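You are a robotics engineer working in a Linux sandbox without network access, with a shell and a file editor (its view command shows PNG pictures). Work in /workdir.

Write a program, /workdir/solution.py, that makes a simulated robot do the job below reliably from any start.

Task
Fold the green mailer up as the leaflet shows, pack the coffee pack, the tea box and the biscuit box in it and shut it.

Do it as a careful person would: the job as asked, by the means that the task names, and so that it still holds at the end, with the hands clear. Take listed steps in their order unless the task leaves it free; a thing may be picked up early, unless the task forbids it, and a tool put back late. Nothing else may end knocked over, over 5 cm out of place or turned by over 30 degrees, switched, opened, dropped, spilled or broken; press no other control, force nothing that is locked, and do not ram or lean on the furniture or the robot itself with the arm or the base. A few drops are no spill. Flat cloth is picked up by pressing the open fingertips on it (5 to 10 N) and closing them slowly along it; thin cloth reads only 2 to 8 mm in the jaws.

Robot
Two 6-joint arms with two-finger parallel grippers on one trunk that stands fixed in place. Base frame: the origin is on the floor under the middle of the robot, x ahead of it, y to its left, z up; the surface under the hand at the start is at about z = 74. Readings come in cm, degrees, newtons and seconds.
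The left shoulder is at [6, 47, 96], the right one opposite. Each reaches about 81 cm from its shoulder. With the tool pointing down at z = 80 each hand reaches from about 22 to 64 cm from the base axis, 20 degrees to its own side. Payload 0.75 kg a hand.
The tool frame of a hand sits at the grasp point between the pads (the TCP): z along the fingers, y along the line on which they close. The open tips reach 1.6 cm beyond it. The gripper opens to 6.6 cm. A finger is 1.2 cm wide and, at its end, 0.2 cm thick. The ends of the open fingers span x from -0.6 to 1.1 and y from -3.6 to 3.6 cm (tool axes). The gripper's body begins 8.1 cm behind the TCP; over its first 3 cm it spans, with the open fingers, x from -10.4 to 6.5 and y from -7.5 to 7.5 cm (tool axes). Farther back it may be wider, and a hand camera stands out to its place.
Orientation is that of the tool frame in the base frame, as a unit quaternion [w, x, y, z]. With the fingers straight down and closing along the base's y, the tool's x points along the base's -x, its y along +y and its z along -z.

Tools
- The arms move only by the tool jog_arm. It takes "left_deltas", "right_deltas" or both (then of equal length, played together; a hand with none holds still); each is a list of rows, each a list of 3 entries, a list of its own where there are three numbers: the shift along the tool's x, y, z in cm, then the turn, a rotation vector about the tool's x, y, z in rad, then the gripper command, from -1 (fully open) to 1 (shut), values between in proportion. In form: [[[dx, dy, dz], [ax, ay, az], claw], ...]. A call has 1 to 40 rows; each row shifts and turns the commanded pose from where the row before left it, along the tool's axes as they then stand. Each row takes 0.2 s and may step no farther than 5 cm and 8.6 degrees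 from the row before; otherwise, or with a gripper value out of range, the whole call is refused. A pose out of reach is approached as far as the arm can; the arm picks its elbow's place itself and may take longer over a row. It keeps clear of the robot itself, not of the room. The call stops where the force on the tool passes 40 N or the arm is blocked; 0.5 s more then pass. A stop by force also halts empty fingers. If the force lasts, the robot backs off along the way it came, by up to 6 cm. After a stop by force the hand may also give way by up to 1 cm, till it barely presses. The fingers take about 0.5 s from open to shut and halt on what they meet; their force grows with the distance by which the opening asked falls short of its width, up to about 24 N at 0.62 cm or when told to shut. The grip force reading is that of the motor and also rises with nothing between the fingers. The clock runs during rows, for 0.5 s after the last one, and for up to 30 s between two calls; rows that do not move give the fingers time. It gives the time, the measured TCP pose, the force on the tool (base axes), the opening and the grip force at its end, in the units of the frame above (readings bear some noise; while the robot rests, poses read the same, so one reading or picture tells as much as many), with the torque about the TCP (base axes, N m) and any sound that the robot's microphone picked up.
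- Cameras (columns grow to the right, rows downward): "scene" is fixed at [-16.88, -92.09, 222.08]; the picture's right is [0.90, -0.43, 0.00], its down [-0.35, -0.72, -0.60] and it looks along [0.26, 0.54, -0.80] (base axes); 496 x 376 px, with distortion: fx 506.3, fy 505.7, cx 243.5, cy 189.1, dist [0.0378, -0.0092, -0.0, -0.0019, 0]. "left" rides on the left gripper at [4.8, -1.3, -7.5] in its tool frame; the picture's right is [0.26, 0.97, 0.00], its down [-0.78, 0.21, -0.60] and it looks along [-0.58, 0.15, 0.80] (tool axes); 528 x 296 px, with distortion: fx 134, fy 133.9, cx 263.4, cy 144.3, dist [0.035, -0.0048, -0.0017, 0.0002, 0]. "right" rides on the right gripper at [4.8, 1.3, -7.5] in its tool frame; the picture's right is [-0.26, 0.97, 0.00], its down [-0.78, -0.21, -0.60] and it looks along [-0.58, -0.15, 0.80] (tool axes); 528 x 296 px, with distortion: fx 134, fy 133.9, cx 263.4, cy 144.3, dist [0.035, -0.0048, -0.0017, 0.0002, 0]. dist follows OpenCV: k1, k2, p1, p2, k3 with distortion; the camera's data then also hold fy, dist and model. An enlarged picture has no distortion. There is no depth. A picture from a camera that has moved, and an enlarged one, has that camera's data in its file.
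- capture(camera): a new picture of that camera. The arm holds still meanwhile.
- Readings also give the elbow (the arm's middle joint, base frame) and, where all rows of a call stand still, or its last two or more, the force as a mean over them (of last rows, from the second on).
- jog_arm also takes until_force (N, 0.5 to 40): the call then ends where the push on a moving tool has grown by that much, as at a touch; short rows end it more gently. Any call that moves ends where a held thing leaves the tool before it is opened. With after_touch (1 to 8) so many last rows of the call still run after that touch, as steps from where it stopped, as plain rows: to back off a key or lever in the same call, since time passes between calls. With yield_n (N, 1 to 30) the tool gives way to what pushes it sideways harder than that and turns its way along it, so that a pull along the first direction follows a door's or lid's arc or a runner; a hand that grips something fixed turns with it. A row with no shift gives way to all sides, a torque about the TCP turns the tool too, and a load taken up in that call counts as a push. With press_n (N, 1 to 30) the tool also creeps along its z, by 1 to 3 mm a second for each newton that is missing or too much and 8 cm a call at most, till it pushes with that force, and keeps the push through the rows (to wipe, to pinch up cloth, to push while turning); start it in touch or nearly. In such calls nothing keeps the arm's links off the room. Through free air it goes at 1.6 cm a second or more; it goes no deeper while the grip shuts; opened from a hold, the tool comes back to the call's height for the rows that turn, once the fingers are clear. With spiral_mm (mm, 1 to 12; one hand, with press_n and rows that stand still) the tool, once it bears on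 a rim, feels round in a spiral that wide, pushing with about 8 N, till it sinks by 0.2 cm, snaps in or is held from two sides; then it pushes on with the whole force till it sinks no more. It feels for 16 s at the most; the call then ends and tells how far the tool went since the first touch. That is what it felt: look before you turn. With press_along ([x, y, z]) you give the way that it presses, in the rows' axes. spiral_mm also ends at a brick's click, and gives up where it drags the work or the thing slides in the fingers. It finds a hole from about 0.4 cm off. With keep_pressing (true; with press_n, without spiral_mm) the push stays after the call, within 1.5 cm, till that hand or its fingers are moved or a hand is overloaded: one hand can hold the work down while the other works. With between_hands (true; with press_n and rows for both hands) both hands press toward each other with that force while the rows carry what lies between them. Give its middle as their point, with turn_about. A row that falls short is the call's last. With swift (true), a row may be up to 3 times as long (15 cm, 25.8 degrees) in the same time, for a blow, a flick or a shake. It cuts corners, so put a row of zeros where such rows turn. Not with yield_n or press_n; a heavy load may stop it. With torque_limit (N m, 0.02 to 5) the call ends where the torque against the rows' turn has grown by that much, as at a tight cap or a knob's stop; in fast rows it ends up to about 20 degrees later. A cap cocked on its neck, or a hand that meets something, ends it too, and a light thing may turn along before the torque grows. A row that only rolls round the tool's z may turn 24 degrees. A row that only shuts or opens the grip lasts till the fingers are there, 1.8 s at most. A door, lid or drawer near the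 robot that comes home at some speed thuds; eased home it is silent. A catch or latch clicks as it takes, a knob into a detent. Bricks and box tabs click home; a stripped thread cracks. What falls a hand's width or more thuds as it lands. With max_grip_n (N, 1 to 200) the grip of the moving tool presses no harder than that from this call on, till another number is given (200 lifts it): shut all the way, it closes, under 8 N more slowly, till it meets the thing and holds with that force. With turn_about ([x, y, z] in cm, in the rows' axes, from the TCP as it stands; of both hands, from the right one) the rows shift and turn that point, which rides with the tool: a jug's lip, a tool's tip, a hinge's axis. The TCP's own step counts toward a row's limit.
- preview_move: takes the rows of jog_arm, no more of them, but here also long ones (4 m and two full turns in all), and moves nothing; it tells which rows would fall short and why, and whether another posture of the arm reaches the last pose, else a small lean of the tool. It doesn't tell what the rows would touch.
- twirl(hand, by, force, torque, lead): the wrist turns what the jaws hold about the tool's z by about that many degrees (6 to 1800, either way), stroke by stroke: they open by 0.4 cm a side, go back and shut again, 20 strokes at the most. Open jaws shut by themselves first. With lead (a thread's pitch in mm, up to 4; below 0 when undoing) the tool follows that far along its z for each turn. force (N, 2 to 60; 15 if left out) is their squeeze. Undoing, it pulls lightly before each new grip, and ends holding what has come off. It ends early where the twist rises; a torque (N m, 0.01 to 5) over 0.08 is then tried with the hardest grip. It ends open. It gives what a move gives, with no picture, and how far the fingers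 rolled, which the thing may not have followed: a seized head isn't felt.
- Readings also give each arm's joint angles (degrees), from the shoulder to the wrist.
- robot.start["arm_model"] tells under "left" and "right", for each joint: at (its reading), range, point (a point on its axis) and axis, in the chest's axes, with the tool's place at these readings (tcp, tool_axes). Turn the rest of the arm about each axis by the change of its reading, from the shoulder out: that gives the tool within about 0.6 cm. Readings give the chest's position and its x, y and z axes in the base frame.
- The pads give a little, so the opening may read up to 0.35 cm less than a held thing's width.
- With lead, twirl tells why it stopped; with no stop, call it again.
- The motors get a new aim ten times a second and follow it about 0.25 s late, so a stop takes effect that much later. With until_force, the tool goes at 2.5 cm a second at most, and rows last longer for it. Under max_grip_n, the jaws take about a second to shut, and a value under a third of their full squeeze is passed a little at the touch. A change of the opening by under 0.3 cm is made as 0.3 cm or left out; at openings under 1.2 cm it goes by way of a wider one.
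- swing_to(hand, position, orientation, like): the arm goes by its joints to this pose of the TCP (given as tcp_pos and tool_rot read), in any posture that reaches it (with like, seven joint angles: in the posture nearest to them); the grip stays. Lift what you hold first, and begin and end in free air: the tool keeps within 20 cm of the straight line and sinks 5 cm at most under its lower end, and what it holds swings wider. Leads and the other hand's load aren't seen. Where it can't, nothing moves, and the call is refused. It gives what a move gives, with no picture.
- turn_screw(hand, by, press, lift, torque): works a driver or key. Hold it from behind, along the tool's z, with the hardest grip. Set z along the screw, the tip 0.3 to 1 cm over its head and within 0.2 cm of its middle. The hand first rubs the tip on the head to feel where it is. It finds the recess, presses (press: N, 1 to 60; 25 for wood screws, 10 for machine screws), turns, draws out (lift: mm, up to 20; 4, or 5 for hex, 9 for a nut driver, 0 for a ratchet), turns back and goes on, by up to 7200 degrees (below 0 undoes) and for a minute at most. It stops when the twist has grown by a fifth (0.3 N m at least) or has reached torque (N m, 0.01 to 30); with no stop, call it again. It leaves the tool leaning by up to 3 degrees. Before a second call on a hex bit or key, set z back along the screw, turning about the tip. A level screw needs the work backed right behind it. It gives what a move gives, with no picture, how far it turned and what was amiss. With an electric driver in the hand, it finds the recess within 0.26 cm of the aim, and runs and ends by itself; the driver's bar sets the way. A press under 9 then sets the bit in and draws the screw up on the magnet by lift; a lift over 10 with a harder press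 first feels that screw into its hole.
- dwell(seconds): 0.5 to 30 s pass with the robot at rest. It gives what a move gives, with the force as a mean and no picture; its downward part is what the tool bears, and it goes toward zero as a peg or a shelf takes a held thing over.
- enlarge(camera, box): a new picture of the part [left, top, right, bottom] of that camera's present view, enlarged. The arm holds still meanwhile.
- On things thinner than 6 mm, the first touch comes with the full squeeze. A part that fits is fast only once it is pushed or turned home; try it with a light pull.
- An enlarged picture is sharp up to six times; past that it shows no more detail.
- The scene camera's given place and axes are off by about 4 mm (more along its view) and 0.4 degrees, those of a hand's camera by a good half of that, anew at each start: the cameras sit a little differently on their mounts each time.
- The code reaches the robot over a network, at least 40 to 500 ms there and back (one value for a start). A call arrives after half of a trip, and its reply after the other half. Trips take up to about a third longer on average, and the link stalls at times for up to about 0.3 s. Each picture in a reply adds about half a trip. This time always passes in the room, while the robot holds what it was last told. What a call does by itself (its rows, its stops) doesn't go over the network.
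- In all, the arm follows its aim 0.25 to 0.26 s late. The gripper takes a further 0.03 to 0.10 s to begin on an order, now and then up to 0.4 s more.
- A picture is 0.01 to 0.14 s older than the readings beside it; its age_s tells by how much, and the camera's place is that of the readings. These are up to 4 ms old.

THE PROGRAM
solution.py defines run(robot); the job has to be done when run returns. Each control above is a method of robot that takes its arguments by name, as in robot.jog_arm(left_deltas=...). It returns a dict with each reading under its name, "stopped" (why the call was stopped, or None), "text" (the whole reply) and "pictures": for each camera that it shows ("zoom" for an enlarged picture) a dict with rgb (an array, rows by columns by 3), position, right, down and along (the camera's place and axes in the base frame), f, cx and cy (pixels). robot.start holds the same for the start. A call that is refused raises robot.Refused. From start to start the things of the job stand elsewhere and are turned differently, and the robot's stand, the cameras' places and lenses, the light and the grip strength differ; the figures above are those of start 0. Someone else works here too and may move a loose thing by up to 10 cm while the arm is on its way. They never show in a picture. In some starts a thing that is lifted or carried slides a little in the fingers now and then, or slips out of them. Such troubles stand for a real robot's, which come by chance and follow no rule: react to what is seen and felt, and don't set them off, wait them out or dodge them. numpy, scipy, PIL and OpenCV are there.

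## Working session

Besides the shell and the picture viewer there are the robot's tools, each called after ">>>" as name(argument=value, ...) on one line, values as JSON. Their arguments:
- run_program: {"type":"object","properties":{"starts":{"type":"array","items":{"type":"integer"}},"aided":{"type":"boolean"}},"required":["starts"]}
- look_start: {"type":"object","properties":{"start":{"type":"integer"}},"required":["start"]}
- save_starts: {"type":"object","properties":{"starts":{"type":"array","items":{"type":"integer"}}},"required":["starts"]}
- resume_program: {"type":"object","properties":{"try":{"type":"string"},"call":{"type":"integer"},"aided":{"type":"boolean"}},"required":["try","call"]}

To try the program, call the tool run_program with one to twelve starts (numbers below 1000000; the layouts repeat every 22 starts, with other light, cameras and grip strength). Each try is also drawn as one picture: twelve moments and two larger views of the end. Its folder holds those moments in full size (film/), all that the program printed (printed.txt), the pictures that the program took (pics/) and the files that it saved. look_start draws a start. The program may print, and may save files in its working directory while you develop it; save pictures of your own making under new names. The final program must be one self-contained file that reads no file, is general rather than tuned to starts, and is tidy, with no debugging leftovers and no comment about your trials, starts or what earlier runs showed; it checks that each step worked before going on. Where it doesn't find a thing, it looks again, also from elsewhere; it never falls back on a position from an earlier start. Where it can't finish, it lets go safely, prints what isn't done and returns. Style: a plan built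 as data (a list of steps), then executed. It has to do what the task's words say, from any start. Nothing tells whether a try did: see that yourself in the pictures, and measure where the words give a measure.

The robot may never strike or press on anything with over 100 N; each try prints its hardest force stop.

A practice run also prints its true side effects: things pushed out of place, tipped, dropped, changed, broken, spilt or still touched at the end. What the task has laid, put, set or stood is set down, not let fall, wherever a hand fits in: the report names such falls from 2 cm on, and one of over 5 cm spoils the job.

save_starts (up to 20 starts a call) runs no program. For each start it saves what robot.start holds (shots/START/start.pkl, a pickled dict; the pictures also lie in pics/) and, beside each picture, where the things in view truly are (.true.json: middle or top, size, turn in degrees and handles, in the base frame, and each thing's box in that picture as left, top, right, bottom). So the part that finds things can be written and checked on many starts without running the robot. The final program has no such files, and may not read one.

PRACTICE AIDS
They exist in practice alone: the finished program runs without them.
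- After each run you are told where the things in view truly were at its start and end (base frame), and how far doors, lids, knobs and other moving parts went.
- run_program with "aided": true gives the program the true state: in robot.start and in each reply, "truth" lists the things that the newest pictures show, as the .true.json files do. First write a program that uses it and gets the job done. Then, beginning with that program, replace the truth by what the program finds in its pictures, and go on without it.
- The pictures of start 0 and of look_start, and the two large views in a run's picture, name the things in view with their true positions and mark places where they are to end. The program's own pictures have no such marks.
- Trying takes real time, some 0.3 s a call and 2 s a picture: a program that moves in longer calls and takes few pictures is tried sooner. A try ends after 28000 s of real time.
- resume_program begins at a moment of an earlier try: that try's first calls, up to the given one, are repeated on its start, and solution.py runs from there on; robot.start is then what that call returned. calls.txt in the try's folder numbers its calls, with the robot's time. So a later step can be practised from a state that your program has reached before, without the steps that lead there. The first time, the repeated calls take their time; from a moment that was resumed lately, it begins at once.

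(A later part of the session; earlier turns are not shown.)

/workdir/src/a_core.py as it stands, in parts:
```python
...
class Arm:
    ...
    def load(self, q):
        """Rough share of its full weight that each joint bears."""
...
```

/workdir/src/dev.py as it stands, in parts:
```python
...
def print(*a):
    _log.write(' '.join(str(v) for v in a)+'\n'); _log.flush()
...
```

```bash
cd /workdir && ls runs | tr '\n' ' '; echo; ls runs/012* ; for r in $(ls -d runs/*); do f=$(find $r -name 'solution.py' | head -1); [ -n "$f" ] && echo -n "$r "; done; echo; cat last.sh; cat mont.py; cat plan.py viz.py | cut -c1-220
```

```text
002_start10 003_start5 004_start5 005_start5 006_start5 007_start5 008_start5 009_start5 010_start5 011_start5 012_start5 013_start5 014_start5 015_start5 016_start5 017_start5 018_start5 019_start5 020_start5 021_start5 022_start5 023_start5 024_start5 025_start5 026_start5 027_start5 028_start5 029_start5 030_start5 031_start5 032_start5 033_start5 034_start5 035_start5 036_start5 037_start5 038_start5 039_start5 040_start5 041_start5 042_start5 043_start5 044_start5 045_start5 046_start5 047_start5 048_start5 049_start5 050_start5 051_start5 052_start5 053_start5 054_start5 055_start5 056_start5 057_start5 
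calls.txt
film
film.png
log.txt
pics
printed.txt
solution.py
state_cal.pkl
state_drag.pkl
runs/002_start10 runs/003_start5 runs/004_start5 runs/005_start5 runs/006_start5 runs/007_start5 runs/008_start5 runs/009_start5 runs/010_start5 runs/011_start5 runs/012_start5 runs/013_start5 runs/014_start5 runs/015_start5 runs/016_start5 runs/017_start5 runs/018_start5 runs/019_start5 runs/020_start5 runs/021_start5 runs/022_start5 runs/023_start5 runs/024_start5 runs/025_start5 runs/026_start5 runs/027_start5 runs/028_start5 runs/029_start5 runs/030_start5 runs/031_start5 runs/032_start5 runs/033_start5 runs/034_start5 runs/035_start5 runs/036_start5 runs/037_start5 runs/038_start5 runs/039_start5 runs/040_start5 runs/041_start5 runs/042_start5 runs/043_start5 runs/044_start5 runs/045_start5 runs/046_start5 runs/047_start5 runs/048_start5 runs/049_start5 runs/050_start5 runs/051_start5 runs/052_start5 runs/053_start5 runs/054_start5 runs/055_start5 runs/056_start5 runs/057_start5 
#!/bin/bash
ls -d /workdir/runs/* | tail -1
import sys
from PIL import Image, ImageDraw
def mont(files,cols,out,scale=1.0):
    ims=[Image.open(f).convert('RGB') for f in files]
    w=max(i.size[0] for i in ims);h=max(i.size[1] for i in ims)
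    w=int(w*scale);h=int(h*scale)
    rows=(len(ims)+cols-1)//cols
    W=Image.new('RGB',(w*cols,h*rows))
    for k,(i,f) in enumerate(zip(ims,files)):
        i=i.resize((int(i.size[0]*scale),int(i.size[1]*scale)),Image.LANCZOS)
        ImageDraw.Draw(i).text((3,3),f.split('/')[-1],fill=(255,255,0))
        W.paste(i,(w*(k%cols),h*(k//cols)))
    W.save(out)
if __name__=='__main__':
    mont(sys.argv[3:],int(sys.argv[1]),'/workdir/v/m.png',float(sys.argv[2]))
exec(open('/workdir/viz.py').read()); exec(open('/workdir/lib.py').read())
_h={}
def cloud(h,g):
    k=(h,round(g,2))
    if k not in _h:
        P=hand_parts(h,g); pts=[];lab=[]
        for n,v in P.items():
            c=surf(v,0.6 if n.startswith('f') else 1.1); pts.append(c); lab+=[n]*len(c)
        _h[k]=np.vstack(pts),np.array(lab)
    return _h[k]
def pdist(frames,pts,names):
    o={}
    for (n,(R,t)),H in zip(frames.items(),HULLS):
        if n not in names: continue
        l=(pts-t)@R; e=np.maximum((l[:,:2]@H[:,:2].T+H[:,2]).max(1),0); o[n]=np.hypot(e,l[:,2]-.15)-.15
    return o
def clear(m,h,P,touch=(),other=None,tiprad=2.0,frames=None,near=None):
    """min clearance; finger points within tiprad of the tip are ignored for the panels in touch"""
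    q=ARMS[h].joints_for(P.p,P.R,near)
    if q is None: return -9,'reach',None
    c,lab=cloud(h,P.grip); pts=P.p+c@P.R.T; frames=frames or m.frames()
    fin=np.char.startswith(lab,'f'); tip=c[:,2]>1.6-tiprad
    best=(9,'')
    names=[n for n in PANELS if abs(frames[n][0][2,2])<0.9999]
    for n,d in pdist(frames,pts,names).items():
        if n in touch: d=np.where(fin,9,d)
        else: d=np.where(tip,d+1,d)
        i=d.argmin()
        if d[i]<best[0]: best=(d[i],lab[i]+'-'+short(n))
    for d,n in ((np.where(fin,9,pts[:,2]-74.3),'table'),(np.linalg.norm(np.maximum(0,np.stack([pts[:,0]-17.2,pts[:,2]-84.2],1)),axis=1)-2.5,'plate'),((62+(pts[:,2]-74)*.68-pts[:,0])*.83-1,'leaflet')):
        i=d.argmin()
        if d[i]<best[0]: best=(d[i],lab[i]+'-'+n)
    if other is not None:
        d=other.query(pts,distance_upper_bound=8)[0]-1.5; i=d.argmin()
        if d[i]<best[0]: best=(d[i],lab[i]+'-other')
    a=ARMS[h]; mg=np.minimum(q-a.LOW,a.HIGH-q).min()/5
    if mg<best[0]: best=(mg,'joint')
    if abs(q[4])/6<best[0]: best=(abs(q[4])/6,'singular')
    return best[0],best[1],q
def tree(h,P): c,_=cloud(h,P.grip); return cKDTree(P.p+c@P.R.T)
def tilt(tu,tv,roll):
    """wrist displaced toward (tu,tv) degrees; roll = azimuth to which the block points when upright"""
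    return turn_by([-tv,tu,0])@turn(Z,roll)@DOWN
def scan(keys,h,grip=SHUT,finger=0,rolls=range(-180,180,30),tus=range(-48,49,12),tvs=range(-48,49,12),cap=2.5,top=6,other=None):
    """keys: list of (m,tip,touch); best constant-roll paths"""
    T=[(a,b) for a in tus for b in tvs if np.hypot(a,b)<=58]; T=np.array(T,float); out=[]
    D=np.linalg.norm(T[:,None]-T[None],axis=2)
    FR=[k[0].frames() for k in keys]
    for roll in rolls:
        S=[[clear(m,h,m.pose(tip,tilt(a,b,roll),grip,finger),touch,other,frames=fr) for a,b in T] for (m,tip,touch),fr in zip(keys,FR)]
        C=np.array([[(cap-min(s[0],cap))**2*10 for s in r] for r in S])+0.002*np.linalg.norm(T,axis=1)
        acc=C[0]; back=[]
        for c in C[1:]:
            M=acc[None]+0.004*D**2; back.append(M.argmin(1)); acc=M.min(1)+c
        i=acc.argmin(); path=[i]
        for b in back[::-1]: path.append(b[path[-1]])
        path=path[::-1]
        out.append((acc.min(),roll,[(tuple(T[i].astype(int).tolist()),round(float(S[k][i][0]),1),S[k][i][1]) for k,i in enumerate(path)]))
    for o in sorted(out,key=lambda o:o[0])[:top]: print(f'{o[0]:.1f} roll',o[1],' '.join(f'{t}{c}{w if c<cap else ""}' for t,c,w in o[2]))
def trace(h,items,other=None,tag='',bend=0):
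    """items: (label,m,Pose,touch)"""
    q=ARMS[h].joints_for(items[0][2].p,items[0][2].R,None,bend);o=[];Q=[]
    for l,m,P,touch in items:
        c,w,q1=clear(m,h,P,touch,other,near=q)
        o.append(f'{l}:{c:.1f}'+(w if c<2.5 else ''))
        if q1 is not None: q=q1; Q.append(q)
    Q=np.array(Q); print(tag,' '.join(o)); print('   q',Q.min(0).round(),Q.max(0).round(),'step',np.abs(np.diff(Q,axis=0)).max(0).round())
def scan2(keys,h,grip=SHUT,finger=0,rolls=range(-180,180,30),tus=range(-36,37,12),tvs=range(-54,19,9),cap=2.5,top=4,other=None):
    T=np.array([(a,b,r) for a in tus for b in tvs for r in rolls if np.hypot(a,b)<=60],float)
    S=[];Q=[];C=[]
    for m,tip,touch in keys:
        fr=m.frames(); s=[clear(m,h,m.pose(tip,tilt(*t),grip,finger),touch,other,frames=fr) for t in T]; S.append(s)
        Q.append(np.array([e[2] if e[2] is not None else np.full(6,999.) for e in s])); C.append(np.array([(cap-min(e[0],cap))**2*10 for e in s]))
    acc=C[0]; back=[]
    for k in range(1,len(keys)):
        D=((Q[k][:,None,3:]-Q[k-1][None,:,3:])**2).sum(2); M=acc[None]+0.002*D; back.append(M.argmin(1)); acc=M.min(1)+C[k]
    done=[]
    for i in acc.argsort():
        if T[i][2] in done: continue
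        done.append(T[i][2]); path=[i]
        for b in back[::-1]: path.append(b[path[-1]])
        print(f'{acc[i]:.1f}',' '.join(f'{tuple(T[j].astype(int).tolist())}{S[k][j][0]:.1f}{S[k][j][1] if S[k][j][0]<cap else ""}' for k,j in enumerate(path[::-1])))
        if len(done)>=top: break
from scipy.optimize import minimize
def refine(keys,h,K,grip=SHUT,finger=0,other=None,cap=2.5,smooth=0.002,rounds=3):
    """coordinate descent on (tu,tv,roll) per key; keys=[(list of m,tip,touch)]"""
    K=np.array(K,float); FR=[[m.frames() for m in k[0]] for k in keys]
    def one(i,t,near):
        ms,tip,touch=keys[i]; r=[clear(m,h,m.pose(tip,tilt(*t),grip,finger),touch,other,frames=f,near=near) for m,f in zip(ms,FR[i])]
        return min(r,key=lambda r:r[0])
    R=[];q=None
    for i in range(len(K)): R.append(one(i,K[i],q)); q=R[-1][2] if R[-1][2] is not None else q
    def cost(i,r):
        if r[2] is None: return 1e9
        return (cap-min(r[0],cap))**2*10+sum(smooth*((r[2]-R[j][2])[3:]**2).sum() for j in (i-1,i+1) if 0<=j<len(K) and R[j][2] is not None)
    for st in [12,12,6,6,6,3,3][:4+rounds]:
        for i in range(len(K)):
            for d in np.vstack([np.diag([1,1,2]),-np.diag([1,1,2])]):
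                t=K[i]+d*st; r=one(i,t,R[i][2])
                if cost(i,r)<cost(i,R[i]): K[i]=t; R[i]=r
    print(f'{sum(cost(i,r) for i,r in enumerate(R)):.0f}',' '.join(f'{tuple(k.astype(int).tolist())}{r[0]:.1f}{r[1] if r[0]<cap else ""}' for k,r in zip(K,R)))
    print('     q',[r[2][3:].round().astype(int).tolist() for r in R if r[2] is not None]); return K
exec(open('/workdir/env.py').read())
A=lambda *a: np.array(a,float)
ARMS={h:Arm(h) for h in HANDS}
from scipy.spatial import ConvexHull,cKDTree
from PIL import Image
import itertools
def boxpts(x,y,z): return np.array(list(itertools.product(x,y,z)),float)
def hand_parts(h,g):
    w=3.3*(1-g)/2; P={}
    for s in (1,-1):
        f=np.vstack([boxpts((-0.4,0.8),(w,w+0.2),(1.6,)),boxpts((-2.3,1.6),(w+0.1,w+2.55),(-3.5,)),boxpts((-2.9,2.6),(w+0.1,w+2.6),(-5,)),boxpts((-2,2),(w+.1,w+2.3),(-8.1,))])
        f[:,1]*=s; P['fing+' if s>0 else 'fing-']=f
    P['rail']=np.vstack([boxpts((-1.8,1.8),(-7.5,7.5),(-8.1,-10.3)),boxpts((-3.6,3.3),(-3,3),(-8.6,-10.3))])
    c=-1.3*SIDE[h]
    P['cam']=boxpts((3,6.5),(c-1.2,c+1.2),(-7.3,-9.7))
    P['body']=boxpts((-3.6,2.2),(-2.5,2.5),(-10.3,-13.5))
    P['d405']=np.vstack([boxpts((-10.4,),(-2.2,2.2),(-8.4,)),boxpts((-11.4,),(-2.2,2.2),(-10.6,)),boxpts((-6.5,),(-2.2,2.2),(-10.3,-13)),boxpts((-3.6,),(-1.5,1.5),(-11.5,-13.2))])
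    P['wrist']=boxpts((-2.6,2.6),(-2.6,2.6),(-13.5,-22))
    return P
def surf(pts,d=0.4):
    H=ConvexHull(pts); o=[]
    for t in H.simplices:
        a,b,c=pts[t]; n=int(max(np.linalg.norm(a-b),np.linalg.norm(a-c),np.linalg.norm(b-c))/d)+1
        i,j=np.meshgrid(range(n+1),range(n+1)); m=i+j<=n
        o.append(a+np.outer(i[m]/n,b-a)+np.outer(j[m]/n,c-a))
    o=np.vstack(o); _,k=np.unique(np.round(o/(d*0.6)),axis=0,return_index=True); return o[k]
_c={}
def hand_cloud(h,p,R,g):
    key=(h,round(g,2))
    if key not in _c: _c[key]={n:surf(v,0.25 if n.startswith('f') else 0.45) for n,v in hand_parts(h,g).items()}
    C={n:p+v@R.T for n,v in _c[key].items()}
    k=ARMS[h].joints_for(p,R)
    if k is not None:
        E,W=ARMS[h].links(k)[:2]; d=unit(W-E); y=unit(np.cross(d,Z)); F=np.column_stack([np.cross(y,d),y,d])
        if 'fa' not in _c: _c['fa']=surf(np.vstack([boxpts((-3,3),(-3.2,3.2),(-11,2)),boxpts((-1.8,1.8),(-1.8,1.8),(-30,))]),0.8)
        C['forearm']=W+_c['fa']@F.T
    return C,k
_pp={}
def panel_cloud(B,ang):
    T=B.but(ang).frames(); C={}
    for n,(par,piv,ax,poly) in PANELS.items():
        if n not in _pp:
            po=np.array(poly,np.float32); lo=po.min(0); hi=po.max(0)
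            g=[(u,v,0.15) for u in np.linspace(lo[0],hi[0],int((hi[0]-lo[0])/.25)+2) for v in np.linspace(lo[1],hi[1],int((hi[1]-lo[1])/.25)+2) if cv2.pointPolygonTest(po,(float(u),float(v)),True)>-0.02]
            _pp[n]=np.array(g)
        R,t=T[n]; C[n]=_pp[n]@R.T+t
    return C
def check(B,ang,left=None,right=None,lim=1.5,tag='',out=True):
    PC=panel_cloud(B,ang); trees={n:cKDTree(v) for n,v in PC.items()}
    H={}; msg=[]
    for h,t in (('left',left),('right',right)):
        if t is None: continue
        C,k=hand_cloud(h,*t[:3]); H[h]=C
        msg.append(f"{h[0]}:q={k.round(0) if k is not None else 'UNREACH'}")
        for n,c in C.items():
            if c[:,2].min()-74<lim and not n.startswith('f'): msg.append(f"{h[0]}.{n}-table {c[:,2].min()-74:.1f}")
            d=np.linalg.norm(np.maximum(0,np.stack([c[:,0]-17.2,c[:,2]-84.2],1)),axis=1).min()
            if d<lim: msg.append(f"{h[0]}.{n}-PLATE {d:.1f}")
            d=((62+ (c[:,2]-74)*0.68-c[:,0])*0.83).min()
            if d<lim+1: msg.append(f"{h[0]}.{n}-LEAFLET {d:.1f}")
            for m,tr in trees.items():
                d=tr.query(c,distance_upper_bound=lim+0.2)[0].min()-0.15
                if d<lim: msg.append(f"{h[0]}.{n}-{short(m)} {d:.1f}")
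    if len(H)==2:
        best=(99,)
        for n,c in H['left'].items():
            tr=cKDTree(c)
            for m,e in H['right'].items():
                d=tr.query(e[::2],distance_upper_bound=12)[0].min()
                if d<best[0]: best=(round(float(d),1),n,m)
        msg.append(f"HH {best}")
    if out: print(tag,'; '.join(msg))
    return PC,H
def draw(B,ang,left=None,right=None,views=((-90,0),(0,0),(180,90)),S=9,cen=None,size=(520,400),tag=''):
    PC,H=check(B,ang,left,right,out=False)
    pts=[];col=[]
    rs=np.random.RandomState(1)
    for n,c in PC.items(): pts.append(c); col.append(np.tile(A(40,140,70)+rs.uniform(-35,60,3),(len(c),1)))
    for h,C in H.items():
        for n,c in C.items(): pts.append(c); col.append(np.tile((A(200,70,70) if h=='right' else A(70,90,210))+rs.uniform(-45,45),(len(c),1)))
    pl=np.array([(17,y,z) for y in np.arange(-40,40,.5) for z in np.arange(79,84.1,.5)]); pts.append(pl); col.append(np.tile(A(90,90,90),(len(pl),1)))
    pts=np.vstack(pts);col=np.vstack(col).clip(0,255); ims=[]
    cen=B.point(0,0,9) if cen is None else cen
    for az,el in views:
        d=A(np.cos(np.radians(az))*np.cos(np.radians(el)),np.sin(np.radians(az))*np.cos(np.radians(el)),np.sin(np.radians(el)))
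        r=A(-np.sin(np.radians(az)),np.cos(np.radians(az)),0); u=np.cross(d,r)
        q=pts-cen; x=(q@r*S+size[0]/2).astype(int); y=(size[1]/2-q@u*S).astype(int); z=q@d; o=np.argsort(z)
        im=np.full((size[1],size[0],3),255,np.uint8); dep=np.full(im.shape[:2],-99.)
        for dx in range(3):
            for dy in range(3):
                xx=x[o]+dx-1;yy=y[o]+dy-1;m=(xx>=0)&(xx<size[0])&(yy>=0)&(yy<size[1])
                zz=z[o][m]; k=zz>dep[yy[m],xx[m]]
                im[yy[m][k],xx[m][k]]=col[o][m][k]; dep[yy[m][k],xx[m][k]]=zz[k]
        cv2.putText(im,f'{tag} az{az} el{el}',(3,12),0,0.4,(0,0,0)); ims.append(im)
    return np.hstack(ims)
def save(ims): Image.fromarray(np.vstack(ims)).save('/workdir/v/a.png')
```

```bash
cd /workdir && ls shots/5 shots/5/pics; python3 -c "
import json,glob
f=glob.glob('shots/5/pics/*scene.true.json')[0]
d=json.load(open(f))
for t in (d if isinstance(d,list) else d['things']): print(t)
" | cut -c1-260
```

```text
shots/5:
pics
start.pkl

shots/5/pics:
000_left.json
000_left.png
000_left.true.json
000_right.json
000_right.png
000_right.true.json
000_scene.json
000_scene.png
000_scene.true.json
{'name': 'green mailer', 'centre': [28.8, 5.4, 74.1], 'size': [20.6, 12.3, 0.3], 'yaw': -80.0, 'tilt': 0, 'foot_top_z': [74.0, 74.3], 'box': [182, 153, 253, 226]}
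{'name': 'coffee pack', 'centre': [33.4, 35.1, 75.6], 'size': [5.2, 8.8, 3.2], 'yaw': -163.0, 'tilt': 0, 'foot_top_z': [74.0, 77.2], 'box': [117, 221, 151, 255]}
{'name': 'green mailer inside', 'top': [29.2, 5.5, 74.3], 'size': [16.2, 9.6], 'yaw': -80.0}
{'name': 'tea box', 'centre': [45.6, 30.5, 75.5], 'size': [5.0, 8.5, 3.0], 'yaw': -164.0, 'tilt': 0, 'foot_top_z': [74.0, 77.0], 'box': [111, 183, 138, 214]}
{'name': 'biscuit box', 'centre': [27.5, -37.1, 75.3], 'size': [4.8, 9.0, 2.6], 'yaw': -123.0, 'tilt': 0, 'foot_top_z': [74.0, 76.6], 'box': [312, 106, 331, 124]}
{'name': 'green mailer right outer wall', 'centre': [31.1, -7.9, 74.1], 'moves': 'turns', 'axis': [-0.99, -0.17, 0.0], 'pivot': [30.6, -4.8, 74.1], 'now': 0.0, 'shut_open': [90.0, 0.0], 'box': [224, 138, 266, 177]}
{'name': 'green mailer right back ear', 'centre': [40.0, -5.6, 74.1], 'handles': [[40.0, -7.8, 74.1]], 'moves': 'turns', 'axis': [-0.99, -0.17, 0.0], 'pivot': [39.8, -2.8, 74.1], 'now': 0.0, 'shut_open': [90.0, 0.0], 'box': [212, 134, 233, 153]}
{'name': 'green mailer right wall top', 'centre': [31.7, -11.3, 74.1], 'moves': 'turns', 'axis': [-0.99, -0.17, 0.0], 'pivot': [31.7, -11.0, 74.1], 'now': 0.0, 'shut_open': [90.0, 0.0], 'box': [243, 143, 266, 162]}
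{'name': 'green mailer right inner wall', 'centre': [32.3, -14.7, 74.1], 'handles': [[32.7, -17.0, 74.1]], 'moves': 'turns', 'axis': [-0.99, -0.17, 0.0], 'pivot': [31.8, -11.6, 74.1], 'now': 0.0, 'shut_open': [90.0, 0.0], 'box': [241, 124, 277, 160]}
{'name': 'green mailer right front ear', 'centre': [22.0, -8.7, 74.1], 'handles': [[22.7, -10.8, 74.1]], 'moves': 'turns', 'axis': [-0.99, -0.17, 0.0], 'pivot': [21.3, -6.0, 74.1], 'now': -0.0, 'shut_open': [90.0, 0.0], 'box': [253, 166, 275, 190]}
{'name': 'green mailer back wall', 'centre': [38.0, 7.0, 74.1], 'moves': 'turns', 'axis': [0.17, -0.99, 0.0], 'pivot': [34.9, 6.5, 74.1], 'now': -0.0, 'shut_open': [90.0, 0.0], 'box': [168, 143, 223, 200]}
{'name': 'green mailer right lid wing', 'centre': [49.1, -2.8, 74.1], 'handles': [[50.7, -4.8, 74.1]], 'moves': 'turns', 'axis': [-0.99, -0.17, 0.0], 'pivot': [48.4, -0.5, 74.1], 'now': 0.0, 'shut_open': [90.0, 0.0], 'box': [181, 113, 207, 142]}
{'name': 'green mailer front wall', 'centre': [19.7, 3.9, 74.1], 'moves': 'turns', 'axis': [-0.17, 0.99, 0.0], 'pivot': [22.8, 4.4, 74.1], 'now': 0.0, 'shut_open': [90.0, 0.0], 'box': [212, 178, 268, 232]}
{'name': 'green mailer left back ear', 'centre': [35.7, 19.5, 74.1], 'handles': [[35.0, 21.6, 74.1]], 'moves': 'turns', 'axis': [0.99, 0.17, 0.0], 'pivot': [36.4, 16.9, 74.1], 'now': 0.0, 'shut_open': [90.0, 0.0], 'box': [160, 188, 181, 212]}
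{'name': 'green mailer lid', 'centre': [47.0, 8.5, 74.1], 'moves': 'turns', 'axis': [0.17, -0.99, 0.0], 'pivot': [41.1, 7.5, 74.1], 'now': -0.0, 'shut_open': [90.0, 0.0], 'box': [142, 120, 207, 186]}
{'name': 'green mailer left inner wall', 'centre': [25.4, 25.5, 74.1], 'handles': [[25.0, 27.8, 74.1]], 'moves': 'turns', 'axis': [0.99, 0.17, 0.0], 'pivot': [25.9, 22.5, 74.1], 'now': 0.0, 'shut_open': [90.0, 0.0], 'box': [155, 218, 196, 257]}
```

View /workdir/start0/pics/000_scene.png

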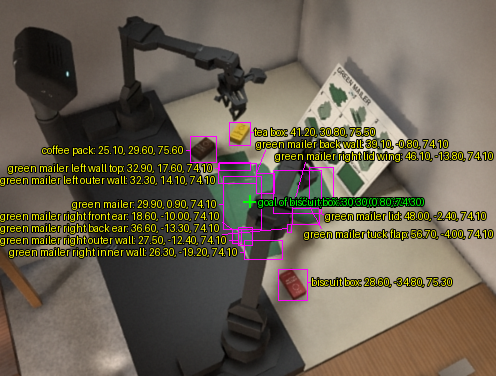

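```bash
cd /workdir && for r in 012 0{24..47}; do f=runs/${r}_start5/solution.py; echo "## $r"; awk '/^def main/{buf=""; on=1} on{buf=buf"\n"$0} END{print buf}' $f | grep -v '^$' | grep -v '^def main' | cut -c1-230 | head -14; done
```

```text
## 012
    print(os.getcwd(), os.path.exists('/workdir/runs/011_start5/cal.pkl'))
    for h in HANDS:
        x.swing(h,parked(h)); print(h,x.joints(h)-x.goal[h])
    x.move({h:parked(h) for h in HANDS},rest=3)
    for h in HANDS: print(h,x.joints(h)-x.goal[h])
    m,sc=find_blank([x.cap()]); print(m.place,sc); x.angles()
    V=[]
    for h in HANDS:
        for q in SURVEY:
            x.move({h:Pose(*x.arms[h].read_pose(vec(*q)),SHUT)},by_joints=True,rest=1)
            print(h,x.joints(h)-x.goal[h],x.pose(h).p-x.target(h).p,x.pose(h).p); x.learn(h); V.append(x.cap(h))
        x.move({h:parked(h)},by_joints=True,rest=1); x.learn(h)
    m,res=calibrate(x.arms,V,m); print(m.place,[(len(r),round(float(r.std()),2)) for r in res])
    for h in HANDS: print(x.arms[h].errors); print(x.arms[h].lag.gain.T)
## 024
    m=Mailer(*x.load('/workdir/runs/012_start5/state_drag.pkl')['m'])
    m=x.see(m)
    hold(x,m,'left',19.8,5,lean(90,20))
    poke(x,m,'right',(19.8,-9.18),-90,5.37)
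    release(x,'left'); m=x.see(m)
    hold(x,m,'left',3,19.5,lean(90,40)); x.st(m,'left')
    F=lambda *a:fork(m,*a)
    x.move({'right':[F(0,-16,5),F(0,-16,1),F(0,-16)]},rest=1)
    x.move({'right':F(0)},step=1,rest=1); x.st(m,'right',-1)
    N=['back wall','lid','right wing']
    def go(a,b): x.move({'right':[F(t) for t in np.linspace(a,b,int(abs(a-b)/8)+2)[1:]]},rest=1)
    for a,b in ((0,20),(20,50),(50,100),(100,135),(135,146)):
        go(a,b); look(x,b,N); x.st(m,'right',-1)
    x.call('dwell',seconds=15); look(x,'held',N)
## 025
    m=Mailer(*x.load('/workdir/runs/012_start5/state_drag.pkl')['m'])
    m=x.see(m)
    hold(x,m,'left',19.8,5,lean(90,20))
    poke(x,m,'right',(19.8,-9.18),-90,5.37)
    release(x,'left'); m=x.see(m)
    hold(x,m,'left',-3.5,7,lean(90,33)); x.st(m,'left')
    F=lambda *a:fork(m,*a)
    x.move({'right':[F(0,-16,5),F(0,-16,1),F(0,-16)]},rest=1)
    x.move({'right':F(0)},step=1,rest=1); x.st(m,'right',-1)
    N=['back wall','lid','right wing']
    def go(a,b): x.move({'right':[F(t) for t in np.linspace(a,b,int(abs(a-b)/8)+2)[1:]]},rest=1)
    go(0,92); x.call('dwell',seconds=8); look(x,'92',N); go(92,40); look(x,'back',N)
    release(x,'left',10); hold(x,m,'left',3,19.5,lean(90,40)); x.st(m,'left')
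    for a,b in ((40,70),(70,100),(100,135),(135,146)):
## 026
    m=Mailer(*x.load('/workdir/runs/025_start5/state_bw.pkl')['m'],x.folds())
    resync(x); N=['front wall','left front ear','back wall']; look(x,'start',N,'left')
    m=drag(x,m,(44,-4,0),v=13.5,u=-1,F=8); m=x.see(m); look(x,'dragged',N,'left')
    x.mark('bw',m=m.place)
    hold(x,m,'left',1.5,13,lean(90,45)); x.st(m,'left')
    E=arc(m,'right',(-6.15,3.5),180,1)
    bite(x,m,'right',E,6.3,8,1); look(x,'bite',N,'right')
    x.move({'right':[E(50,6.0,6,2),E(60,5.6,3,1),E(70,5.2,0,1),E(80,5),E(90,5)]},step=0.6,rest=1); look(x,'90',N,'right'); x.st(m,'right',1)
    x.move({'right':[E(t,5,back=.2) for t in (100,110,120,130,138)]},step=0.6,rest=1); look(x,'138',N,'right'); x.st(m,'right',1)
    x.call('dwell',seconds=15); look(x,'held',N)
    x.move({'right':[E(t,5) for t in (120,100,80,65)]+[E(65,5,dw=8)]}); look(x,'back',N,'right')
    release(x,'left',10); m=x.see(m)
    x.mark('fw',m=m.place)
## 027
    print(x.robot.start['time'], list(x.robot.start['pictures']))
    for i in range(4):
        for c in ('scene','left','right'): x.cap(c)
        print(x.now['time'],{k:v for k,v in x.folds().items() if k in('back wall','lid','right wing')}, 'green mailer back wall' in x.seen)
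        x.call('dwell',seconds=8)
## 028
    m=Mailer(*x.load('/workdir/runs/026_start5/state_fw.pkl')['m'],x.folds())
    look(x,'start',EARS)
    m=x.true_box(); print(m.place)
    m=drag(x,m,(44,-1,0),v=13.5,F=8)
    x.move({h:parked(h) for h in HANDS},by_joints=True)
    look(x,'dragged',EARS); m=x.true_box(); print(m.place)
    x.mark('drag2',m=m.place)
    for h in HANDS:
        o=OTHER[h]
        hold(x,m,o,0,SIDE[o]*14,lean(90*SIDE[o],35),F=15)
        for end in (1,-1):
            ear(x,m,h,end); m=x.true_box()
        release(x,o)
        x.move({h:parked(h) for h in HANDS},by_joints=True)
## 029
    m=Mailer(*x.load('/workdir/runs/028_start5/state_earsleft.pkl')['m'],x.folds())
    h='left'; o='right'; s=1; C=chain(h); u=-3.2
    hold(x,m,o,-1,-8.5*s,lean(-90*s,35),F=18)
    R=mirrored(h,lean(90,22,-90))
    P=lambda v,w,push=(0,0,0),u=0:m.pose((u,s*v,w),R,OPEN,s,push)
    E=arc(m,h,(0,s*16.95),90*s,s)
    bite(x,m,h,E,6.47,5,s); look(x,'bite',C,h)
    for v,w,uu in [(20,6,0),(16.5,8.5,-1),(12,10,-1),(8.5,10.2,-1.5),(6.2,8.8,-1.5),(5.2,6.4,-1.5),(5.5,5.0,-1.5)]:
        x.move({h:P(v,w,u=uu)},step=1.2,rest=1); look(x,f'{v},{w}',C,h)
    x.cap(); x.zoom(m.point(0,8,4),12)
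    x.call('dwell',seconds=8)
    x.move({h:[P(5.2,6.4,u=-1.5),P(6.2,8.8,u=-1.5),P(8.5,10.2,u=-1.5),P(12,11,u=-1.5),P(15,14,u=-1.5)]},step=1.5,rest=1); look(x,'rest',C,h)
    x.zoom(m.point(0,10,4),12)
    x.mark('sweep',m=m.place)
## 030
    x.load('/workdir/runs/028_start5/state_drag2.pkl'); m=x.true_box(); print(m.place)
    x.move({h:m.pose((-3,SIDE[h]*17,20),mirrored(h,lean(90,15,-90))) for h in HANDS},by_joints=True)
    m=x.see(m); print(x.true_box().place)
    for h in HANDS[::-1]:
        o=OTHER[h]
        hold(x,m,o,0,SIDE[o]*14,lean(90*SIDE[o],35),F=15)
        for end in (1,-1):
            ear(x,m,h,end,hh=3.0,r=4.6); m=m.but(x.folds())
        release(x,o)
        x.move({h:parked(h) for h in HANDS},by_joints=True)
        look(x,'side done',EARS); m=m.but(x.folds())
    x.zoom(m.point(0,0,3),16)
    x.mark('ears',m=m.place)
    h='left'; o='right'; s=1; C=chain(h); u=-3.2
## 031
    x.load('/workdir/runs/030_start5/state_ears.pkl'); m=x.true_box(); print(m.place)
    h='left'; o='right'; s=1; C=chain(h)
    m=clamp(x,m,o); look(x,'clamped',C,o)
    m=carry(x,m,o,(42,-1,-12)); x.st(m,o)
    x.move({h:m.pose((-3,s*19,16),mirrored(h,lean(90,15,-90)),0)},by_joints=True)
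    m=x.see(m,[h]); print(x.true_box().place)
    x.mark('clamped',m=m.place)
    R=mirrored(h,lean(90,22,-90))
    P=lambda v,w,push=(0,0,0),u=0:m.pose((u,s*v,w),R,0,s,push)
    E0=arc(m,h,(0,s*16.95),90*s,s); E=lambda *a,**k:E0(*a,grip=0,**k)
    bite(x,m,h,E,6.47,5,s); look(x,'bite',C,h)
    for v,w,uu in [(19.5,4.4,0),(16,7,-1),(12,9.3,-1),(8.5,10,-1.5),(6.2,8.8,-1.5),(5.2,6.4,-1.5),(5.5,5.0,-1.5)]:
        x.move({h:P(v,w,u=uu)},step=1.2,rest=1); look(x,f'{v},{w}',C,h)
    x.call('dwell',seconds=8)
## 032
    m=Mailer(*x.load('/workdir/runs/031_start5/state_sweep.pkl')['m'],x.folds())
    h='left'; o='right'; s=1; C=chain(h)
    Q=lambda lo,up:rollpose(m,h,lo,up,u=-3.0)
    x.move({h:[Q((18,12),(14,17.5)),Q((18,5),(14,10.5)),Q((16,3.5),(12,9))]},step=2)
    for lo,up in [((12.5,3.5),(8.5,9)),((10.7,3.5),(6.7,9)),((10.7,3.5),(5.8,6.6)),((10.7,3.5),(6.3,4.5)),((10.7,3.3),(7.6,3.3)),((10.7,3.0),(8.5,3.0)),((10.7,3.0),(9.1,3.0)),((10.2,3.0),(9.8,3.0))]:
        P=Q(lo,up); P0=x.target(h)
        path=[]
        x.move({h:P},step=0.7,turn_step=4,rest=3); print('gap',x.gap(h),x.now[h+'_gripper_force']); look(x,f'{lo},{up}',C,h)
    x.mark('pinch',m=m.place)
    x.move({h:Q((11.5,3.0),(7.5,3.0))},rest=4); look(x,'open',C,h)
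    x.move({h:[Q((13,3.0),(7,3.0)),Q((13,13),(7,13))]}); look(x,'up',C,h)
    x.move({h:parked(h)},by_joints=True); x.cap(); x.zoom(m.point(0,10,4),9)
## 033
    m=Mailer(*x.load('/workdir/runs/031_start5/state_sweep.pkl')['m'],x.folds())
    h='left'; o='right'; s=1; C=chain(h)
    Q=lambda lo,up:rollpose(m,h,lo,up,u=-3.0)
    x.move({h:[Q((18,12),(14,17.5)),Q((18,5),(14,10.5)),Q((16,3.5),(12,9))]},step=2)
    for lo,up in [((12.5,3.5),(8.5,9)),((10.7,3.5),(6.7,9)),((10.7,3.5),(5.8,6.6)),((10.7,3.5),(6.3,4.5)),((10.7,3.3),(7.6,3.3)),((10.7,3.0),(8.5,3.0)),((10.7,3.0),(9.1,3.0)),((10.2,3.0),(9.8,3.0))]:
        P=Q(lo,up); P0=x.target(h)
        path=[]
        x.move({h:P},step=0.7,turn_step=4,rest=3); print('gap',x.gap(h),x.now[h+'_gripper_force']); look(x,f'{lo},{up}',C,h)
    x.mark('pinch',m=m.place)
    x.move({h:Q((11.5,3.0),(7.5,3.0))},rest=4); look(x,'open',C,h)
    x.move({h:[Q((13,3.0),(7,3.0)),Q((13,13),(7,13))]}); look(x,'up',C,h)
    x.move({h:parked(h)},by_joints=True); x.cap(); x.zoom(m.point(0,10,4),9)
## 034
    m=Mailer(*x.load('/workdir/runs/012_start5/state_drag.pkl')['m'])
    m=ups(x,x.see(m))
    assert m.folds['back wall']>60
    m=drag(x,m,(44.5,-3,0),v=13.5,u=-1,F=8); m=x.see(m)
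    x.mark('bw',m=m.place)
    m=front(x,m)
    x.mark('fw',m=m.place); look(x,'end',EARS)
## 035
    m=Mailer(*x.load('/workdir/runs/034_start5/state_fork134.pkl')['m'])
    m=ups2(x,m)
    m=drag(x,m,(45,-3,0),v=13.5,u=-1,F=8); m=x.see(m)
    x.mark('bw',m=m.place)
    m=front(x,m); assert m.folds['front wall']>55
    x.mark('fw',m=m.place); look(x,'end',EARS)
    for h in ('right','left'):
        o=OTHER[h]; s=SIDE[h]
        x.move({h:parked(h)},by_joints=True)
        m=clamp(x,m,o); m=carry(x,m,o,(42,-2,-12*s))
        x.move({h:m.pose((-3,s*19,16),mirrored(h,lean(90,15,-90)))},by_joints=True)
        m=x.see(m,[h])
        ear(x,m,h,1,158); m=m.but(x.folds()); ear(x,m,h,-1,152); m=m.but(x.folds())
        if h=='right': unclamp(x,m,o); x.move({o:parked(o)},by_joints=True); look(x,'free',EARS,h); m=m.but(x.folds())
## 036
    m=Mailer(*x.load('/workdir/runs/034_start5/state_bw.pkl')['m']); m=m.but(x.folds())
    m=x.see(m)
    m=front(x,m); assert m.folds['front wall']>55
    x.mark('fw',m=m.place); look(x,'end',EARS)
    for h in ('right','left'):
        o=OTHER[h]; s=SIDE[h]
        x.move({h:parked(h)},by_joints=True)
        m=clamp(x,m,o); m=carry(x,m,o,(42,-2,-12*s))
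        x.move({h:m.pose((-3,s*19,16),mirrored(h,lean(90,15,-90)))},by_joints=True)
        m=x.see(m,[h])
        ear(x,m,h,1,158); m=m.but(x.folds()); ear(x,m,h,-1,152); m=m.but(x.folds())
        if h=='right': unclamp(x,m,o); x.move({o:parked(o)},by_joints=True); look(x,'free',EARS,h); m=m.but(x.folds())
    x.mark('ears',m=m.place); look(x,'end',EARS)
## 037
    m=Mailer(*x.load('/workdir/runs/034_start5/state_bw.pkl')['m']); m=m.but(x.folds())
    m=x.see(m)
    hold(x,m,'left',1.5,13,lean(90,45),F=26); h='right'
    def fw(tag):
        x.cap(h); a=x.pose(h); t=x.truth['green mailer']
        print(f"  {tag} tip={m.local(a.p+a.R@fingertip(a.grip,1))} F={(x.force(h)@m.R).round(0)} w={x.gap(h)} FW={x.folds()['front wall']} M={t['centre'][:2]} {t['yaw']+90}")
    for ln,g,N,slow in ((22,0,10,1),(10,OPEN,6,1),(22,OPEN,6,0),(10,OPEN,6,0),(35,OPEN,6,0),(22,0,6,0)):
        print('TRY',ln,g,N,slow)
        R=lean(180,ln,-90)
        P=lambda u,w,n=0,up=0: m.pose((u,6,w),R,g,1,(n,0,up))
        x.move({h:P(-13.4,4)},by_joints=True); x.move({h:P(-13.4,4)},rest=2)
        mm=x.see(m,[h]); m=mm
        x.move({h:[P(-13.4,1),P(-13.4,.05),P(-13.4,.05,0,-6)]},step=1.5,rest=2); fw('down6')
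        x.move({h:[P(-13.4,.05,0,-2)]},step=1.5,rest=2); fw('down2')
## 038
    m=Mailer(*x.load('/workdir/runs/034_start5/state_bw.pkl')['m']); m=m.but(x.folds())
    m=x.see(m)
    m=front(x,m); assert m.folds['front wall']>55
    x.mark('fw',m=m.place); look(x,'end',EARS)
    for h in ('right','left'):
        o=OTHER[h]; s=SIDE[h]
        x.move({h:parked(h)},by_joints=True)
        m=clamp(x,m,o); m=carry(x,m,o,(42,-2,-12*s))
        x.move({h:m.pose((-3,s*19,16),mirrored(h,lean(90,15,-90)))},by_joints=True)
        m=x.see(m,[h])
        ear(x,m,h,1,158); m=m.but(x.folds()); ear(x,m,h,-1,152); m=m.but(x.folds())
        if h=='right': unclamp(x,m,o); x.move({o:parked(o)},by_joints=True); look(x,'free',EARS,h); m=m.but(x.folds())
    x.mark('ears',m=m.place); look(x,'end',EARS)
## 039
    m=Mailer(*x.load('/workdir/runs/034_start5/state_bw.pkl')['m']); m=m.but(x.folds())
    m=x.see(m)
    m=front(x,m); assert m.folds['front wall']>55
    x.mark('fw',m=m.place); look(x,'end',EARS)
    for h in ('right','left'):
        o=OTHER[h]; s=SIDE[h]
        x.move({h:parked(h)},by_joints=True)
        m=clamp(x,m,o); m=carry(x,m,o,(42,-2,-12*s))
        x.move({h:m.pose((-3,s*19,16),mirrored(h,lean(90,15,-90)))},by_joints=True)
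        m=x.see(m,[h])
        ear(x,m,h,1,158); m=m.but(x.folds()); ear(x,m,h,-1,152); m=m.but(x.folds())
        if h=='right': unclamp(x,m,o); x.move({o:parked(o)},by_joints=True); look(x,'free',EARS,h); m=m.but(x.folds())
    x.mark('ears',m=m.place); look(x,'end',EARS)
## 040
    m=Mailer(*x.load('/workdir/runs/039_start5/state_fw.pkl')['m']); m=m.but(x.folds())
    for h in ('right','left'):
        o=OTHER[h]; s=SIDE[h]
        x.move({h:parked(h)},by_joints=True)
        m=clamp(x,m,o); m=carry(x,m,o,(42,-2,-12*s))
        x.move({h:m.pose((-3,s*19,16),mirrored(h,lean(90,15,-90)))},by_joints=True)
        m=x.see(m,[h])
        ear(x,m,h,1,158); m=m.but(x.folds()); ear(x,m,h,-1,152); m=m.but(x.folds())
        if h=='right': unclamp(x,m,o); x.move({o:parked(o)},by_joints=True); look(x,'free',EARS,h); m=m.but(x.folds())
    x.mark('ears',m=m.place); look(x,'end',EARS)
    x.move({h:m.pose((-3,s*19,16),mirrored(h,lean(90,15,-90)))},by_joints=True)
    m=x.see(m,[h])
    sweep(x,m,h); x.mark('swept',m=m.place)
    roll(x,m,h); x.mark('rolled',m=m.place)
## 041
    m=Mailer(*x.load('/workdir/runs/040_start5/state_swept.pkl')['m']); m=m.but(x.folds()); h='left'
    roll(x,m,h); x.mark('rolled',m=m.place)
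## 042
    m=Mailer(*x.load('/workdir/runs/041_start5/state_squeeze.pkl')['m']); m=m.but(x.folds()); h='left'
    C=chain(h); Q=lambda lo,up:rollpose(m,h,lo,up,u=-2.6,tu=-12)
    def L(tag): x.st(m,h); look(x,f"{tag} gap {x.gap(h)} {x.now[h+'_gripper_force']}",C,h)
    P=Q((10.1,1.3),(9.9,1.3))
    for F in (10,20):
        x.move({h:P._replace(push=-F*Z)},rest=2); L(f'down {F}')
    x.move({h:P},rest=2)
    for g in (14,8):
        x.call('jog_arm',left_deltas=[[[0,0,0],[0,0,0],1]]*4,max_grip_n=g); L(f'grip {g}')
        x.move({h:P._replace(push=-15*Z)},rest=2); L(f'down')
        x.move({h:P},rest=2)
    x.call('jog_arm',left_deltas=[[[0,0,0],[0,0,0],1]],max_grip_n=200)
    x.move({h:Q((11.5,1.3),(8,1.3))},rest=4); look(x,'open',C,h)
    x.move({h:[Q((12,3.0),(8,3.0)),Q((12,13),(8,13))]}); look(x,'up',C,h); x.mark('rolled',m=m.place)
## 043
    m=Mailer(*x.load('/workdir/runs/042_start5/state_rolled.pkl')['m']); m=m.but(x.folds()); h='left'; o='right'
    C=chain(h)
    def L(tag): x.st(m,h); look(x,f"{tag}",C,h)
    x.move({o:x.target(o)._replace(push=-6*Z)},rest=2)
    R=mirrored(h,turn(Y,-12)@lean(90,0,-90))
    P=lambda w,F=0:m.pose((-1.5,9.8,w),R,SHUT,0,(0,0,-F))
    x.move({h:[P(12),P(8.5)]},rest=2); L('above')
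    for F in (5,12,20,30):
        x.move({h:P(6.7,F)},step=.5,rest=3); L(f'down {F}')
    x.move({h:[P(6.7),P(12)]},rest=2); L('up'); x.mark('seated',m=m.place)
## 044
    h='left'; R=x.robot
    def rd(tag,r): print(tag,r['left_tcp_pos'],r['stopped'],'|',[l for l in r['text'].split('\n') if not l.startswith(('time:','left_','right_','chest'))])
    J=lambda rows,**k:R.jog_arm(left_deltas=[[list(r),[0,0,0],-1] for r in rows],**k)
    rd('start',R.start)
    rd('zero',J([(0,0,0)]*3))
    rd('up',J([(0,0,-3),(0,0,-3),(0,0,3),(0,0,3),(0,0,0)]))
    rd('dn',J([(0,0,3),(0,0,3),(0,0,-3),(0,0,-3),(0,0,0)]))
    for z in (90,100,90):
        rd(f'swing {z}',R.swing_to(hand=h,position=[40,15,z],orientation=[0,0,1,0]))
        rd('zero',J([(0,0,0)]*3))
        rd('up',J([(0,0,-3),(0,0,-3),(0,0,3),(0,0,3),(0,0,0)]))
        rd('dn',J([(0,0,3),(0,0,3),(0,0,-3),(0,0,-3),(0,0,0)]))
    print(R.preview_move(left_deltas=[[[0,0,1],[0,0,0],-1]]))
    print(R.preview_move(left_deltas=[[[0,0,-100],[0,0,0],-1]])['text'])
## 045
    m=Mailer(*x.load('/workdir/runs/040_start5/state_swept.pkl')['m']); m=m.but(x.folds()); h='left'; o='right'
    x.move({o:x.target(o)._replace(push=-6*Z)},rest=2)
    roll(x,m,h); seat(x,m,h); x.mark('left',m=m.place)
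    x.move({h:parked(h)},by_joints=True)
    unclamp(x,m,o); x.move({o:parked(o)},by_joints=True); look(x,'free',EARS); m=m.but(x.folds())
    h,o,s='right','left',-1
    m=clamp(x,m,o); m=carry(x,m,o,(42,-2,-12*s))
    x.move({h:m.pose((-3,s*19,16),mirrored(h,lean(90,15,-90)))},by_joints=True)
    m=x.see(m,[h])
    sweep(x,m,h); x.mark('swept',m=m.place)
    roll(x,m,h); seat(x,m,h); x.move({h:parked(h)},by_joints=True)
    m=carry(x,m,o,(42,-2,0)); unclamp(x,m,o); x.move({o:parked(o)},by_joints=True); look(x,'free',EARS)
    x.mark('tray',m=m.place); x.zoom(m.point(0,0,8),20)
## 046
    m=Mailer(*x.load('/workdir/runs/045_start5/state_left.pkl')['m']); m=m.but(x.folds()); h='left'; o='right'
    P=lambda p,off=.3,dw=0: m.pose(lidpt(p,11,5,off)+Z*dw,tilt(-45,20,-90))
    x.move({h:m.pose((-5,12,20),tilt(-45,20,-90))},by_joints=True)
    x.move({h:[P(p) for p in (15,0,-15,-30,-45,-60)]},step=2,rest=1); look(x,'back',['lid','back wall','flap'])
    x.call('dwell',seconds=8)
    x.move({h:[P(p) for p in (-30,0,15)]},step=2)
    x.move({h:parked(h)},by_joints=True)
    unclamp(x,m,o); x.move({o:parked(o)},by_joints=True); look(x,'free',EARS); m=m.but(x.folds())
    h,o,s='right','left',-1
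    m=clamp(x,m,o); m=carry(x,m,o,(42,-2,-12*s))
    x.move({h:m.pose((-3,s*19,16),mirrored(h,lean(90,15,-90)))},by_joints=True)
    m=x.see(m,[h])
    sweep(x,m,h); x.mark('swept',m=m.place)
    roll(x,m,h,u=-2); seat(x,m,h); x.move({h:parked(h)},by_joints=True)
## 047
    m=Mailer(*x.load('/workdir/runs/046_start5/state_tray.pkl')['m']); m=m.but(x.folds())
    x.swing('right',parked('right')); m=Mailer(42.15,-2.05,-.3,m.folds)
    seat(x,m,'right'); x.move({'right':parked('right')},by_joints=True)
    m=clamp(x,m,'left'); m=carry(x,m,'left',(40,0,0)); unclamp(x,m,'left'); 
    x.move({'left':m.pose((-3,15,18),lean(90,15,-90))},by_joints=True); m=x.see(m,['left'])
    x.move({'left':parked('left')},by_joints=True); x.cap()
    pack(x,m,'right','biscuit box',-3.5,1.9); shove(x,m,'right','biscuit box',3.5,6.2); x.move({'right':parked('right')},by_joints=True)
    pack(x,m,'left','tea box',3.4,2.1); shove(x,m,'left','tea box',3.4,6.1)
    pack(x,m,'left','coffee pack',-.1,1.5); item(x,m,'left','tea box'); item(x,m,'left','biscuit box')
    x.move({'left':parked('left')},by_joints=True); x.zoom(m.point(0,0,8),20)
    m=m.but(x.folds()); x.mark('packed',m=m.place)
    flapfold(x,m); x.move({'left':parked('left')},by_joints=True); x.zoom(m.point(0,0,8),20)
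    m=m.but(x.folds()); x.mark('flap',m=m.place)
    wings(x,m); x.zoom(m.point(0,0,8),20)
```

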